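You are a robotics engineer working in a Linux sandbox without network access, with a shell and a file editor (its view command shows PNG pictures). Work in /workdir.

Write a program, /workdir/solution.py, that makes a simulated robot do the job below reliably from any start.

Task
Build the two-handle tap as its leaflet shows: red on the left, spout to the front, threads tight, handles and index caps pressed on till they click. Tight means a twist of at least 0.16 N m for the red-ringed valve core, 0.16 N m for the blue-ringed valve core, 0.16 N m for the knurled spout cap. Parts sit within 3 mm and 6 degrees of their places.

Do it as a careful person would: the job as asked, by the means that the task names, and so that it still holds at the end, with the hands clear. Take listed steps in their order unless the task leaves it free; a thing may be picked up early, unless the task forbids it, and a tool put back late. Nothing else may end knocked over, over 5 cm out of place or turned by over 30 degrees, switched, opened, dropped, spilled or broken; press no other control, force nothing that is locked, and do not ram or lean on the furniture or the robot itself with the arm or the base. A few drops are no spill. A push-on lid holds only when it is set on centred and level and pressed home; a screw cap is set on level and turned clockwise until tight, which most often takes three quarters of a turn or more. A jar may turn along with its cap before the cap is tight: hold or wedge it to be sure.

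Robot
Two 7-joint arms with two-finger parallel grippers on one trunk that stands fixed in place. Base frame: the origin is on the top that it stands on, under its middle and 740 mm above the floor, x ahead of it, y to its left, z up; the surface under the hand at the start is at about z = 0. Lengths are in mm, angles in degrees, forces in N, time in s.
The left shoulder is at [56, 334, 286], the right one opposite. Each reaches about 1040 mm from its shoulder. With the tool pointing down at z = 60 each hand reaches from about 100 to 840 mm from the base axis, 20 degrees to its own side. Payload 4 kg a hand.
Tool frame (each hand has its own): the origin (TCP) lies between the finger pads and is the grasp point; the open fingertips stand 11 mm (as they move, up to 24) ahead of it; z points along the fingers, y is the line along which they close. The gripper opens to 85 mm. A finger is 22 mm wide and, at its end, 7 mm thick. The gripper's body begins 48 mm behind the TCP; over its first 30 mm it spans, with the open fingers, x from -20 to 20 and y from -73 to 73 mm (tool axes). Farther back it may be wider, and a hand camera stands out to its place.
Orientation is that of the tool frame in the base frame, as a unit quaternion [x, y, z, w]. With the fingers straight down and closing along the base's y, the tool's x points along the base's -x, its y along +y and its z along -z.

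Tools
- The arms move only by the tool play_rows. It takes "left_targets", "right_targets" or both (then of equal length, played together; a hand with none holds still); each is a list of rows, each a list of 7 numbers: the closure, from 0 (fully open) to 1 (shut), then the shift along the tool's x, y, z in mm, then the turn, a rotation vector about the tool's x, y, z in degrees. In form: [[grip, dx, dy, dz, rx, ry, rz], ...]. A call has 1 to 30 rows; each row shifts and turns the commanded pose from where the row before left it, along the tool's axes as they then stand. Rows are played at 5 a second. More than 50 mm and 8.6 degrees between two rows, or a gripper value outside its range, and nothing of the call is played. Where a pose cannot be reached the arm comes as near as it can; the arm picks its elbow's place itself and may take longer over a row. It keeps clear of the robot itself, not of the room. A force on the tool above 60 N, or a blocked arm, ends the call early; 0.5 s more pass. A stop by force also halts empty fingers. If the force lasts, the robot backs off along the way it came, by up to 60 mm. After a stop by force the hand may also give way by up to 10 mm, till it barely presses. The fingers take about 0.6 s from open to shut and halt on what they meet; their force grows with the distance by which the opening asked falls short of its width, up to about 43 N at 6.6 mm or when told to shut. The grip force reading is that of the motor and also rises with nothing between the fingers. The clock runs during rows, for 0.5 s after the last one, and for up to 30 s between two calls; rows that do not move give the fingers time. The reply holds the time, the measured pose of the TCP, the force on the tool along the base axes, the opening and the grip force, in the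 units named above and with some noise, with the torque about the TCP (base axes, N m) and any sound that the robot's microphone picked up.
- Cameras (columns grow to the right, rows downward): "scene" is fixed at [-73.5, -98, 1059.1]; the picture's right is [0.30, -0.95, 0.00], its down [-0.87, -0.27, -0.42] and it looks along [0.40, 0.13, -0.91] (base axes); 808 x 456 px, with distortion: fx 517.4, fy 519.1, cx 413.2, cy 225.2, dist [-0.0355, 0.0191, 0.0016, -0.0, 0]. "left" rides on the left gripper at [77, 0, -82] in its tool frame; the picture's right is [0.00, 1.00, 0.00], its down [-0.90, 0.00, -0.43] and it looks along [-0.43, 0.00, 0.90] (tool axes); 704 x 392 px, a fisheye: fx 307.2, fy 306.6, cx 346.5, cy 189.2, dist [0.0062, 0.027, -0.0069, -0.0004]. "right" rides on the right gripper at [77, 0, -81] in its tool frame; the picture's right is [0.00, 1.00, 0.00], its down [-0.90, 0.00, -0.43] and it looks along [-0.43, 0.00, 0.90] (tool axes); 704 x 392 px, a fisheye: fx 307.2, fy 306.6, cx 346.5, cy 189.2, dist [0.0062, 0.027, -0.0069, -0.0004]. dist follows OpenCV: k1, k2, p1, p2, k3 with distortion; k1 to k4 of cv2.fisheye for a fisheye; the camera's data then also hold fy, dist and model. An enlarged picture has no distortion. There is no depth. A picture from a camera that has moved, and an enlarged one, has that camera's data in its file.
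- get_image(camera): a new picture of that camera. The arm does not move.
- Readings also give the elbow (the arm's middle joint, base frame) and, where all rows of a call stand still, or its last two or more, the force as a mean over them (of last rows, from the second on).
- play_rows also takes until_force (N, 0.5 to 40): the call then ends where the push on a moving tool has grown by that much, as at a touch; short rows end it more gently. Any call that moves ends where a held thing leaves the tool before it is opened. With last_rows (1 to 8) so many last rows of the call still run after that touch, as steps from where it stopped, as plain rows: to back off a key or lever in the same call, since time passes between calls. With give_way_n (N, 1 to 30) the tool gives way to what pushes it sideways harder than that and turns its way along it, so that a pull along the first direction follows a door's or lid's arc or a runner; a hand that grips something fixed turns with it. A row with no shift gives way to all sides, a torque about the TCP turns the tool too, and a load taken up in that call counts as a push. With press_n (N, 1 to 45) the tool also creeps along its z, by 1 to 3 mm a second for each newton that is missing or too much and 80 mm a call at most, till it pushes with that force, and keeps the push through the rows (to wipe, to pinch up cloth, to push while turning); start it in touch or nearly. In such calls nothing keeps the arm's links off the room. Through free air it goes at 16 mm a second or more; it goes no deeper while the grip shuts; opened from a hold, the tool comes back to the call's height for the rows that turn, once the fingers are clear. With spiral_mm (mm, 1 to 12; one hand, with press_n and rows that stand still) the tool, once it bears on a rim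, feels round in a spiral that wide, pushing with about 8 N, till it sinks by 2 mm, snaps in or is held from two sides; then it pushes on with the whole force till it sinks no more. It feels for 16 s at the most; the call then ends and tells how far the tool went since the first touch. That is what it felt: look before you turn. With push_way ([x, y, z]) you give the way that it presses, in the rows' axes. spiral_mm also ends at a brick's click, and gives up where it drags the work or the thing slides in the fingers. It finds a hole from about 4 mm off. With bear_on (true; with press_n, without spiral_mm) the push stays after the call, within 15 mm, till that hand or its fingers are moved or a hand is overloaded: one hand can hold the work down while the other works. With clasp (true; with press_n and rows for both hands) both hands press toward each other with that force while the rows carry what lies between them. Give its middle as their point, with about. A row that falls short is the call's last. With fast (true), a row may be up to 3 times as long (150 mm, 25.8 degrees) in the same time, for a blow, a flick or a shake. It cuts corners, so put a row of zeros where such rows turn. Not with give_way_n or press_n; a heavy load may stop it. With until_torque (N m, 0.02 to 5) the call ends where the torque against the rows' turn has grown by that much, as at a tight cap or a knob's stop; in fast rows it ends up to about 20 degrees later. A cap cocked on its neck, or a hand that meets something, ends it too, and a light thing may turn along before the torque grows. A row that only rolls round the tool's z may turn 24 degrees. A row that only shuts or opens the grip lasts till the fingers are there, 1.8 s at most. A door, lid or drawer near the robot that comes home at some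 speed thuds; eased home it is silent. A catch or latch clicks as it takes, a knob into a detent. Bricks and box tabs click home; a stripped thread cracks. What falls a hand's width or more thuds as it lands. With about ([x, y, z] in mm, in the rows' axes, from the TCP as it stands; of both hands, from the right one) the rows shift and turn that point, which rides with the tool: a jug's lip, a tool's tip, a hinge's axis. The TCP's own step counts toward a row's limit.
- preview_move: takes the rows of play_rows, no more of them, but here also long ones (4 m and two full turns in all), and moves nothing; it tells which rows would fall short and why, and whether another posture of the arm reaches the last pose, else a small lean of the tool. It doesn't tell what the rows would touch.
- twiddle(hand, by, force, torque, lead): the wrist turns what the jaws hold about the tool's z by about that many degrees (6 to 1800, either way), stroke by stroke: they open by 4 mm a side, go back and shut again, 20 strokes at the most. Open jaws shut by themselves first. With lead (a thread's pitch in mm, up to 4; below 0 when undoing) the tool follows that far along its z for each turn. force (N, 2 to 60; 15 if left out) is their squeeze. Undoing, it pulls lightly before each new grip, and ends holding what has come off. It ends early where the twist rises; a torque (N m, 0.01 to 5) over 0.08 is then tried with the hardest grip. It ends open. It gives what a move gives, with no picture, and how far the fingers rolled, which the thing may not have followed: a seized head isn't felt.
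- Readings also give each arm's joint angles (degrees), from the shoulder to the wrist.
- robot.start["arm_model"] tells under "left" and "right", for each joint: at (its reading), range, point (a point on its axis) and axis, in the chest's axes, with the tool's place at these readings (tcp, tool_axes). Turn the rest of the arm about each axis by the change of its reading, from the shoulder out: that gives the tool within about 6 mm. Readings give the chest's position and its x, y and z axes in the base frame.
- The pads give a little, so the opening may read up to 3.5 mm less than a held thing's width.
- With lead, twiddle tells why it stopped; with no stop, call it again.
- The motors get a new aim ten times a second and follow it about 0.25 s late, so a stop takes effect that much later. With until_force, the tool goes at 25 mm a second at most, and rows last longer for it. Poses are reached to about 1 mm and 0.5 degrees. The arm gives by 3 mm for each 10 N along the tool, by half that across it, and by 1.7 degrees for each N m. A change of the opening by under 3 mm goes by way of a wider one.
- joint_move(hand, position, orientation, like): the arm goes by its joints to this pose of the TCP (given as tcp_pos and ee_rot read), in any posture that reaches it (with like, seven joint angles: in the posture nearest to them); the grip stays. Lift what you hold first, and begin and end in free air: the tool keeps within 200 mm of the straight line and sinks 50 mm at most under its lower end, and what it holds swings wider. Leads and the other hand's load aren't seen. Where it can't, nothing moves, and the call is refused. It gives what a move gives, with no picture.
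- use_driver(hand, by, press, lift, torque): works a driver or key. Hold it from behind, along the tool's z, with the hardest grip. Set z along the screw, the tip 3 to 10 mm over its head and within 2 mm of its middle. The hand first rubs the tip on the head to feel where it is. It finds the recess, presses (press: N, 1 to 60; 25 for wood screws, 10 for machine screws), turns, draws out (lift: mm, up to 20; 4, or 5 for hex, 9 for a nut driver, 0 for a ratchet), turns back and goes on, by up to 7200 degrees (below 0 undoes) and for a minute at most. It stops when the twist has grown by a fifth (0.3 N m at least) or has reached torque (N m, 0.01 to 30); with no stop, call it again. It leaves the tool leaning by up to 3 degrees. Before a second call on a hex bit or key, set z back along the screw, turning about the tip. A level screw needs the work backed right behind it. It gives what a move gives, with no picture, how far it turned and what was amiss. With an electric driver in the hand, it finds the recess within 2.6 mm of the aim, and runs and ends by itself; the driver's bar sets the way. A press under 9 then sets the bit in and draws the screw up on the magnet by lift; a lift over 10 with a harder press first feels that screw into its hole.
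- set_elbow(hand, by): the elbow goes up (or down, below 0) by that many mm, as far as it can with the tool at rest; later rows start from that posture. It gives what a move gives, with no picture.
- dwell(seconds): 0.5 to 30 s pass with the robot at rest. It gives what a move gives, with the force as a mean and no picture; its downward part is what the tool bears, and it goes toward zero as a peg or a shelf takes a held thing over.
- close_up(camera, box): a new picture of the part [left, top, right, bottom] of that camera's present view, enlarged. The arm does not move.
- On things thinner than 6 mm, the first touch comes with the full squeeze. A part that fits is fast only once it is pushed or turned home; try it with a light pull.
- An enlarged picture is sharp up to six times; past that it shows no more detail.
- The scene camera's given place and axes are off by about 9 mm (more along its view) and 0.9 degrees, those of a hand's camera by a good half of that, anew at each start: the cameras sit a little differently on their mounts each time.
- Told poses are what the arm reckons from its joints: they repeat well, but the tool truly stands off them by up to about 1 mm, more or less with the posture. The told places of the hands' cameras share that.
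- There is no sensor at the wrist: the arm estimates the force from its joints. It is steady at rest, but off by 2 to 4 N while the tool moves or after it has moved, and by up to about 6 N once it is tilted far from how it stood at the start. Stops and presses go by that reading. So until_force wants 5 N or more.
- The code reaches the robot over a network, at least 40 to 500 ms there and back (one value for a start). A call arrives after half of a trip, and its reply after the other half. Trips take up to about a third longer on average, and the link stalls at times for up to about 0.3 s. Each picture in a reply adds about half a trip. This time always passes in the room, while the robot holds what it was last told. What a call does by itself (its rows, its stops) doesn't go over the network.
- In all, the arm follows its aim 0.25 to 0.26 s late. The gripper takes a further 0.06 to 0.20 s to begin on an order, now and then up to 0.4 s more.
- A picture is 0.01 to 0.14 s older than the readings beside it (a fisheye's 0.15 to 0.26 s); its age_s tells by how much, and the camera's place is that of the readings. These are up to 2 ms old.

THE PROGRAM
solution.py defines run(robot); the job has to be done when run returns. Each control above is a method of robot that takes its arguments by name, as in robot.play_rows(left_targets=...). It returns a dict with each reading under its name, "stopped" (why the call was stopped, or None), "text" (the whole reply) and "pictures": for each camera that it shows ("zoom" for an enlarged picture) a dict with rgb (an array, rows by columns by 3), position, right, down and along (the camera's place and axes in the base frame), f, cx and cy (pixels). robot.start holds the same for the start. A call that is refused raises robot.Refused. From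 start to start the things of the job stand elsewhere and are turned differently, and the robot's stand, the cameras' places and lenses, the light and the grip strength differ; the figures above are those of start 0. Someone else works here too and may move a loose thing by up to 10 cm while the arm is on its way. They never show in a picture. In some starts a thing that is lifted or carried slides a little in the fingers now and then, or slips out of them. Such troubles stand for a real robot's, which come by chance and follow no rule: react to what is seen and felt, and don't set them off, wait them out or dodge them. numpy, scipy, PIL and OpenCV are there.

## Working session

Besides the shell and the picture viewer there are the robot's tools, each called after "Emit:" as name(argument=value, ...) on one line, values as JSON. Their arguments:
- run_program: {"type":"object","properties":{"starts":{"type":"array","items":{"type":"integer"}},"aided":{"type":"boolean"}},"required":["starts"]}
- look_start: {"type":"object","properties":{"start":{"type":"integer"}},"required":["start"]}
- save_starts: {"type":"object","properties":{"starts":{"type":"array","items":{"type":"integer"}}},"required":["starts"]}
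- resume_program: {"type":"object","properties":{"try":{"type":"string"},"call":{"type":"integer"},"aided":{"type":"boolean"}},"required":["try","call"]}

Start 0 reads:
t: 0.0
left_tcp_pos: [477.4, 331.1, 366.3]
left_ee_rot: [-0.001, 1.0, 0.0, 0.0]
left_contact_force: [0.0, 0.0, 0.0]
left_wrist_torque: [0.0, 0.0, 0.0]
left_opening: 85.1
left_finger_force: 0.1
left_joint angles: [-42.2, 27.2, -69.2, 77.5, 25.3, 91.9, 156.2]
left_elbow: [192.0, 463.0, 663.2]
right_tcp_pos: [372.5, -53.8, 299.4]
right_ee_rot: [0.0, 1.0, 0.0, 0.001]
right_contact_force: [0.0, 0.0, 0.0]
right_wrist_torque: [0.0, 0.0, 0.0]
right_opening: 85.1
right_finger_force: 0.0
right_joint angles: [34.2, 16.0, -9.5, 89.3, 2.8, 74.8, 135.9]
right_elbow: [158.0, -270.0, 690.9]
chest position: [0.0, 0.0, 285.8]
chest axes: [[1.0, 0.0004, 0.0], [-0.0004, 1.0, 0.0], [0.0, 0.0, 1.0]]
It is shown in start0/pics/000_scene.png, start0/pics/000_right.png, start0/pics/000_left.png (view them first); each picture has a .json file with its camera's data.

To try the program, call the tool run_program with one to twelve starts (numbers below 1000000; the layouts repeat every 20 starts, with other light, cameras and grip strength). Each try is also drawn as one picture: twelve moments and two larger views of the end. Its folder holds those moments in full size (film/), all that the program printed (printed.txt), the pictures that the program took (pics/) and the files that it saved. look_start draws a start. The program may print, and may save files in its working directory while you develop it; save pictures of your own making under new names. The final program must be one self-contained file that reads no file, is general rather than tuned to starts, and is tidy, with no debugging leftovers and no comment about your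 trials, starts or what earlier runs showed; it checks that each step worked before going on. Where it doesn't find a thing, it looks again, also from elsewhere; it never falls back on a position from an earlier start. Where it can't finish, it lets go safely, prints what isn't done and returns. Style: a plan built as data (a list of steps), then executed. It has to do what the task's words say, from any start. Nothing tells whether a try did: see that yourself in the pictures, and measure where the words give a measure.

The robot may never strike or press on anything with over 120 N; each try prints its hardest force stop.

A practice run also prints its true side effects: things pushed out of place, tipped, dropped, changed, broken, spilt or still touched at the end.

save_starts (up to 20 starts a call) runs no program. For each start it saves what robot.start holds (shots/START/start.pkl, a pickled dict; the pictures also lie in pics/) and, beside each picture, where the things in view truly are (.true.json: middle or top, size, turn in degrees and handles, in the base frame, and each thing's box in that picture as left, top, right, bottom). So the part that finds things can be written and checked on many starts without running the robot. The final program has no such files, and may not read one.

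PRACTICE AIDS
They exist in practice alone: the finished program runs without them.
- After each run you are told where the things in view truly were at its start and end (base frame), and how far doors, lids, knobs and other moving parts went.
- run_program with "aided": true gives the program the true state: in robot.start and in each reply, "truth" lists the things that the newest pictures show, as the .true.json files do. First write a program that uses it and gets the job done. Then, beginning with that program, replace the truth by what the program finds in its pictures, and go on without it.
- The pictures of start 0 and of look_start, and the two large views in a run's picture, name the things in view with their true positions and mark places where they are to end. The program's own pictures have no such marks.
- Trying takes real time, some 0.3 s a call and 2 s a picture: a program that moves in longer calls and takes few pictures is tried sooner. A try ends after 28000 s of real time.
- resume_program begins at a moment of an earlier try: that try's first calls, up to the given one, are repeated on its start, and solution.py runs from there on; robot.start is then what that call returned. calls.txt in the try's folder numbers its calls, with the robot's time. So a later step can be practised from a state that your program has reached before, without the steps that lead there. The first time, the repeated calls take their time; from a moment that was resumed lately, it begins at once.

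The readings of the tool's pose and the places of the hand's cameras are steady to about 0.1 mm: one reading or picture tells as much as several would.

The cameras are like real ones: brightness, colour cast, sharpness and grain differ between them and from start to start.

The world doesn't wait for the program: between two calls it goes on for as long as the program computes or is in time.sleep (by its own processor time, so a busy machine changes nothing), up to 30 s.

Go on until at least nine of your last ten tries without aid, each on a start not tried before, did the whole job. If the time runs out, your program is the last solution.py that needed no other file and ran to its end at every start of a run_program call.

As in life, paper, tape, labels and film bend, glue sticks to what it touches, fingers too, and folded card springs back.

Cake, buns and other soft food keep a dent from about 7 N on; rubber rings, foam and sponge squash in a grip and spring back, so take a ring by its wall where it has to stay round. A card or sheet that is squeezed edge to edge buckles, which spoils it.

```bash
cd /workdir; ls -laR . | head -50; cat start0/pics/*.json; nproc; free -g; python3 -c "import cv2, numpy, scipy; print(cv2.__version__, numpy.__version__, scipy.__version__)"
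```

```text
.:
total 16
drwxr-xr-x  4 agent agent 4096 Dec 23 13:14 .
drwxr-xr-x 22 root  root  4096 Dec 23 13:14 ..
drwxr-xr-x  2 agent agent 4096 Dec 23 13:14 pics
drwxr-xr-x  3 agent agent 4096 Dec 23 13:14 start0

./pics:
total 8
drwxr-xr-x 2 agent agent 4096 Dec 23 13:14 .
drwxr-xr-x 4 agent agent 4096 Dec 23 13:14 ..

./start0:
total 12
drwxr-xr-x 3 agent agent 4096 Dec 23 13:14 .
drwxr-xr-x 4 agent agent 4096 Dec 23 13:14 ..
drwxr-xr-x 2 agent agent 4096 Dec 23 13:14 pics

./start0/pics:
total 1324
drwxr-xr-x 2 agent agent   4096 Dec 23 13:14 .
drwxr-xr-x 3 agent agent   4096 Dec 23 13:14 ..
-rw-r--r-- 1 agent agent    269 Jan  1  1970 000_left.json
-rw-r--r-- 1 agent agent 365046 Jan  1  1970 000_left.png
-rw-r--r-- 1 agent agent    268 Jan  1  1970 000_right.json
-rw-r--r-- 1 agent agent 431726 Jan  1  1970 000_right.png
-rw-r--r-- 1 agent agent    272 Jan  1  1970 000_scene.json
-rw-r--r-- 1 agent agent 532079 Jan  1  1970 000_scene.png
{"position": [401.3, 329.5, 448.5], "right": [-0.0031, 1.0, -0.0012], "down": [0.9017, 0.0033, 0.4323], "along": [0.4323, 0.0003, -0.9017], "f": 307.2, "cx": 346.5, "cy": 189.2, "fy": 306.6, "dist": [0.0062, 0.027, -0.0069, -0.0004], "model": "fisheye", "age_s": 0.199}{"position": [296.3, -53.3, 380.3], "right": [-0.0022, 1.0, -0.0012], "down": [0.901, 0.0026, 0.4339], "along": [0.4339, -0.0001, -0.901], "f": 307.2, "cx": 346.5, "cy": 189.2, "fy": 306.6, "dist": [0.0062, 0.027, -0.0069, -0.0004], "model": "fisheye", "age_s": 0.157}{"position": [-73.5, -98.0, 1059.1], "right": [0.3025, -0.9532, 0.0], "down": [-0.8659, -0.2748, -0.4181], "along": [0.3985, 0.1265, -0.9084], "f": 517.4, "cx": 413.2, "cy": 225.2, "fy": 519.1, "dist": [-0.0355, 0.0191, 0.0016, -0.0, 0], "model": "radial", "age_s": 0.048}2
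               total        used        free      shared  buff/cache   available
Mem:               3           0           3           0           0           3
Swap:              0           0           0
4.12.0 2.3.5 1.16.1
```

View /workdir/start0/pics/000_scene.png

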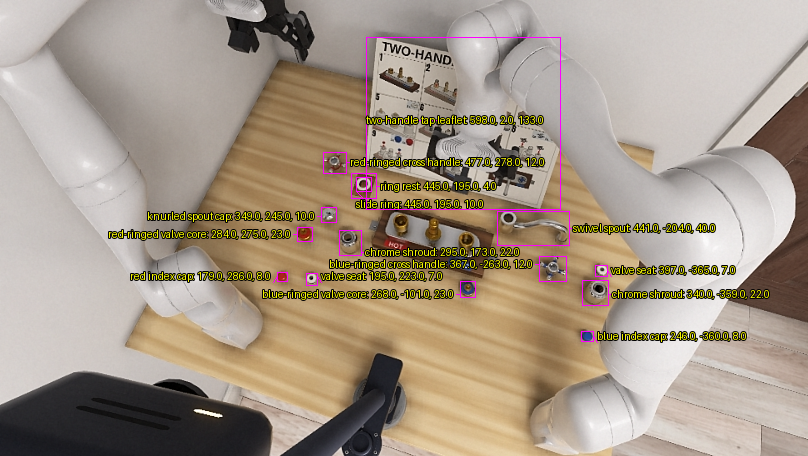

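View /workdir/start0/pics/000_right.png

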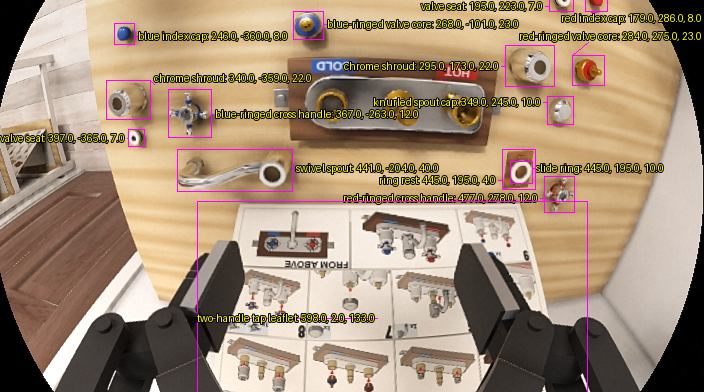

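View /workdir/start0/pics/000_left.png

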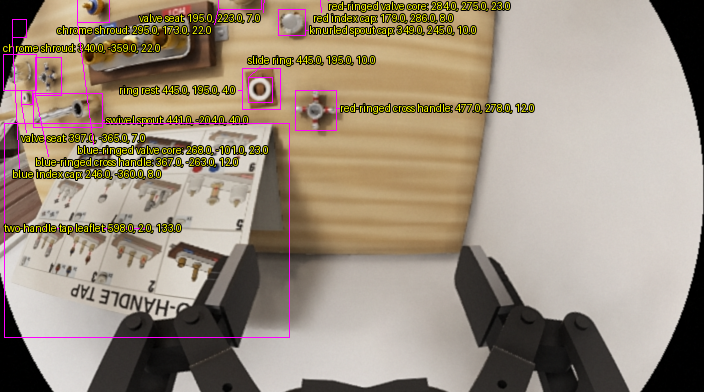

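Emit:
save_starts(starts=[0,1,2,3,4,5,6,7,8,9,10,11,12,13,14,15,16,17,18,19])

```text
shots/0: start.pkl, pics/000_scene.true.json, pics/000_right.true.json, pics/000_left.true.json
shots/1: start.pkl, pics/000_scene.true.json, pics/000_right.true.json, pics/000_left.true.json
shots/2: start.pkl, pics/000_scene.true.json, pics/000_right.true.json, pics/000_left.true.json
shots/3: start.pkl, pics/000_scene.true.json, pics/000_right.true.json, pics/000_left.true.json
shots/4: start.pkl, pics/000_scene.true.json, pics/000_right.true.json, pics/000_left.true.json
shots/5: start.pkl, pics/000_scene.true.json, pics/000_right.true.json, pics/000_left.true.json
shots/6: start.pkl, pics/000_scene.true.json, pics/000_right.true.json, pics/000_left.true.json
shots/7: start.pkl, pics/000_scene.true.json, pics/000_right.true.json, pics/000_left.true.json
shots/8: start.pkl, pics/000_scene.true.json, pics/000_right.true.json, pics/000_left.true.json
shots/9: start.pkl, pics/000_scene.true.json, pics/000_right.true.json, pics/000_left.true.json
shots/10: start.pkl, pics/000_scene.true.json, pics/000_right.true.json, pics/000_left.true.json
shots/11: start.pkl, pics/000_scene.true.json, pics/000_right.true.json, pics/000_left.true.json
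shots/12: start.pkl, pics/000_scene.true.json, pics/000_right.true.json, pics/000_left.true.json
shots/13: start.pkl, pics/000_scene.true.json, pics/000_right.true.json, pics/000_left.true.json
shots/14: start.pkl, pics/000_scene.true.json, pics/000_right.true.json, pics/000_left.true.json
shots/15: start.pkl, pics/000_scene.true.json, pics/000_right.true.json, pics/000_left.true.json
shots/16: start.pkl, pics/000_scene.true.json, pics/000_right.true.json, pics/000_left.true.json
shots/17: start.pkl, pics/000_scene.true.json, pics/000_right.true.json, pics/000_left.true.json
shots/18: start.pkl, pics/000_scene.true.json, pics/000_right.true.json, pics/000_left.true.json
shots/19: start.pkl, pics/000_scene.true.json, pics/000_right.true.json, pics/000_left.true.json
```

```bash
cd /workdir; ls -R shots/0; cat shots/0/pics/000_scene.true.json; python3 -c "
import pickle
d=pickle.load(open('shots/0/start.pkl','rb'))
for k,v in d.items():
    if k=='pictures':
        for c,p in v.items(): print(c,{a:(b.shape if hasattr(b,'shape') and a=='rgb' else b) for a,b in p.items()})
    else: print(k,repr(v))
"
```

```text
shots/0:
pics
start.pkl

shots/0/pics:
000_left.json
000_left.png
000_left.true.json
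000_right.json
000_right.png
000_right.true.json
000_scene.json
000_scene.png
000_scene.true.json
{"time_s": 0.0, "things": [{"name": "valve seat", "centre": [195.0, 223.0, 7.0], "size": [22.0, 21.0, 14.0], "yaw": 28.0, "tilt": 0, "foot_top_z": [0.0, 14.0], "box": [306, 273, 317, 285]}, {"name": "chrome shroud", "centre": [295.0, 173.0, 22.0], "size": [44.0, 44.0, 44.0], "yaw": -102.0, "tilt": 0, "foot_top_z": [0.0, 44.0], "box": [339, 230, 361, 255]}, {"name": "valve seat", "centre": [397.0, -365.0, 7.0], "size": [22.0, 21.0, 14.0], "yaw": 7.0, "tilt": 0, "foot_top_z": [0.0, 14.0], "box": [595, 265, 607, 276]}, {"name": "chrome shroud", "centre": [340.0, -359.0, 22.0], "size": [44.0, 44.0, 44.0], "yaw": -21.0, "tilt": 0, "foot_top_z": [0.0, 44.0], "box": [582, 280, 608, 305]}, {"name": "slide ring", "centre": [445.0, 195.0, 10.0], "size": [34.0, 32.0, 5.0], "yaw": -85.0, "tilt": 0, "foot_top_z": [7.0, 12.0], "box": [356, 177, 371, 191]}, {"name": "swivel spout", "centre": [441.0, -204.0, 40.0], "size": [34.0, 151.0, 79.0], "yaw": 2.0, "tilt": 0, "foot_top_z": [0.0, 79.0], "box": [497, 211, 569, 245]}, {"name": "red-ringed valve core", "centre": [284.0, 275.0, 23.0], "size": [30.0, 30.0, 45.0], "yaw": -145.0, "tilt": 0, "foot_top_z": [0.0, 45.0], "box": [297, 227, 312, 241]}, {"name": "red-ringed cross handle", "centre": [477.0, 278.0, 12.0], "size": [58.0, 58.0, 24.0], "yaw": -92.0, "tilt": 0, "foot_top_z": [0.0, 24.0], "box": [323, 152, 346, 173]}, {"name": "red index cap", "centre": [179.0, 286.0, 8.0], "size": [20.0, 20.0, 17.0], "yaw": -51.0, "tilt": 0, "foot_top_z": [0.0, 17.0], "box": [277, 272, 287, 281]}, {"name": "blue-ringed valve core", "centre": [268.0, -101.0, 23.0], "size": [30.0, 30.0, 45.0], "yaw": -110.0, "tilt": 0, "foot_top_z": [0.0, 45.0], "box": [460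, 281, 475, 297]}, {"name": "blue-ringed cross handle", "centre": [367.0, -263.0, 12.0], "size": [58.0, 58.0, 24.0], "yaw": -96.0, "tilt": 0, "foot_top_z": [0.0, 24.0], "box": [539, 256, 566, 281]}, {"name": "blue index cap", "centre": [246.0, -360.0, 8.0], "size": [20.0, 20.0, 17.0], "yaw": -115.0, "tilt": 0, "foot_top_z": [0.0, 17.0], "box": [581, 331, 593, 341]}, {"name": "knurled spout cap", "centre": [349.0, 245.0, 10.0], "size": [33.0, 33.0, 20.0], "yaw": -82.0, "tilt": 0, "foot_top_z": [0.0, 20.0], "box": [321, 207, 336, 222]}, {"name": "two-handle tap leaflet", "centre": [598.0, 2.0, 133.0], "size": [420.0, 193.0, 265.0], "yaw": -89.0, "tilt": 0, "foot_top_z": [0.0, 265.0], "box": [366, 37, 560, 209]}, {"name": "ring rest", "centre": [445.0, 195.0, 4.0], "size": [44.0, 58.0, 7.0], "yaw": -85.0, "tilt": 0, "foot_top_z": [0.0, 7.0], "box": [351, 173, 376, 198]}]}stopped None
text 't: 0.0\nleft_tcp_pos: [477.4, 331.1, 366.3]\nleft_ee_rot: [-0.001, 1.0, 0.0, 0.0]\nleft_contact_force: [0.0, 0.0, 0.0]\nleft_wrist_torque: [0.0, 0.0, 0.0]\nleft_opening: 85.1\nleft_finger_force: 0.1\nleft_joint angles: [-42.2, 27.2, -69.2, 77.5, 25.3, 91.9, 156.2]\nleft_elbow: [192.0, 463.0, 663.2]\nright_tcp_pos: [372.5, -53.8, 299.4]\nright_ee_rot: [0.0, 1.0, 0.0, 0.001]\nright_contact_force: [0.0, 0.0, 0.0]\nright_wrist_torque: [0.0, 0.0, 0.0]\nright_opening: 85.1\nright_finger_force: 0.0\nright_joint angles: [34.2, 16.0, -9.5, 89.3, 2.8, 74.8, 135.9]\nright_elbow: [158.0, -270.0, 690.9]\nchest position: [0.0, 0.0, 285.8]\nchest axes: [[1.0, 0.0004, 0.0], [-0.0004, 1.0, 0.0], [0.0, 0.0, 1.0]]'
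t 0.0
left_tcp_pos [477.4, 331.1, 366.3]
left_ee_rot [-0.001, 1.0, 0.0, 0.0]
left_contact_force [0.0, 0.0, 0.0]
left_wrist_torque [0.0, 0.0, 0.0]
left_opening 85.1
left_finger_force 0.1
left_joint angles [-42.2, 27.2, -69.2, 77.5, 25.3, 91.9, 156.2]
left_elbow [192.0, 463.0, 663.2]
right_tcp_pos [372.5, -53.8, 299.4]
right_ee_rot [0.0, 1.0, 0.0, 0.001]
right_contact_force [0.0, 0.0, 0.0]
right_wrist_torque [0.0, 0.0, 0.0]
right_opening 85.1
right_finger_force 0.0
right_joint angles [34.2, 16.0, -9.5, 89.3, 2.8, 74.8, 135.9]
right_elbow [158.0, -270.0, 690.9]
chest position [0.0, 0.0, 285.8]
chest axes [[1.0, 0.0004, 0.0], [-0.0004, 1.0, 0.0], [0.0, 0.0, 1.0]]
scene {'position': array([ -73.5,  -98. , 1059.1]), 'right': array([ 0.3025, -0.9532,  0.    ]), 'down': array([-0.8659, -0.2748, -0.4181]), 'along': array([ 0.3985,  0.1265, -0.9084]), 'f': 517.4, 'cx': 413.2, 'cy': 225.2, 'fy': 519.1, 'dist': array([-0.0355,  0.0191,  0.0016, -0.    ,  0.    ]), 'model': 'radial', 'age_s': 0.048, 'rgb': (456, 808, 3)}
right {'position': array([296.3, -53.3, 380.3]), 'right': array([-0.0022,  1.    , -0.0012]), 'down': array([0.901 , 0.0026, 0.4339]), 'along': array([ 4.339e-01, -1.000e-04, -9.010e-01]), 'f': 307.2, 'cx': 346.5, 'cy': 189.2, 'fy': 306.6, 'dist': array([ 0.0062,  0.027 , -0.0069, -0.0004]), 'model': 'fisheye', 'age_s': 0.157, 'rgb': (392, 704, 3)}
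left {'position': array([401.3, 329.5, 448.5]), 'right': array([-0.0031,  1.    , -0.0012]), 'down': array([0.9017, 0.0033, 0.4323]), 'along': array([ 4.323e-01,  3.000e-04, -9.017e-01]), 'f': 307.2, 'cx': 346.5, 'cy': 189.2, 'fy': 306.6, 'dist': array([ 0.0062,  0.027 , -0.0069, -0.0004]), 'model': 'fisheye', 'age_s': 0.199, 'rgb': (392, 704, 3)}
arm_model {'left': {'at': [-42.2, 27.23, -69.18, 77.47, 25.34, 91.92, 156.24], 'range': [[-175.0, 175.0], [-126.0, 126.0], [-175.0, 175.0], [2.0, 145.0], [-175.0, 175.0], [-117.0, 117.0], [-175.0, 175.0]], 'point': [[60.0, 330.0, -128.3], [56.4, 334.0, 0.0], [123.4, 403.4, 187.1], [192.3, 462.8, 376.9], [380.7, 373.8, 386.7], [477.5, 331.1, 390.4], [477.5, 330.8, 222.9]], 'axis': [[0.0, 0.0, -1.0], [-0.6717, 0.7408, 0.0], [0.339, 0.3074, 0.8892], [0.3769, 0.8216, -0.4277], [0.915, -0.4019, 0.0342], [0.4022, 0.9156, 0.0], [0.0006, -0.0003, -1.0]], 'slides': [False, False, False, False, False, False, False], 'tcp': [477.6, 330.8, 80.9], 'tool_axes': [[-1.0, -0.0009, -0.0006], [-0.0009, 1.0, -0.0003], [0.0006, -0.0003, -1.0]]}, 'right': {'at': [34.25, 16.02, -9.48, 89.34, 2.82, 74.78, 135.91], 'range': [[-175.0, 175.0], [-126.0, 126.0], [-175.0, 175.0], [2.0, 145.0], [-175.0, 175.0], [-117.0, 117.0], [-175.0, 175.0]], 'point': [[60.0, -330.0, -128.3], [63.0, -334.4, 0.0], [114.6, -307.0, 202.2], [158.2, -269.8, 404.8], [298.4, -125.2, 350.6], [371.7, -53.9, 323.0], [372.0, -53.9, 155.5]], 'axis': [[0.0, 0.0, 1.0], [-0.5628, 0.8266, 0.0], [-0.2281, -0.1553, -0.9612], [-0.6859, 0.7262, 0.0454], [-0.6936, -0.6714, 0.261], [-0.696, 0.7181, -0.0021], [-0.0026, 0.0004, 1.0]], 'slides': [False, False, False, False, False, False, False], 'tcp': [372.4, -53.9, 13.5], 'tool_axes': [[-1.0, -0.0002, -0.0026], [-0.0002, 1.0, -0.0004], [0.0026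, -0.0004, -1.0]]}}
```

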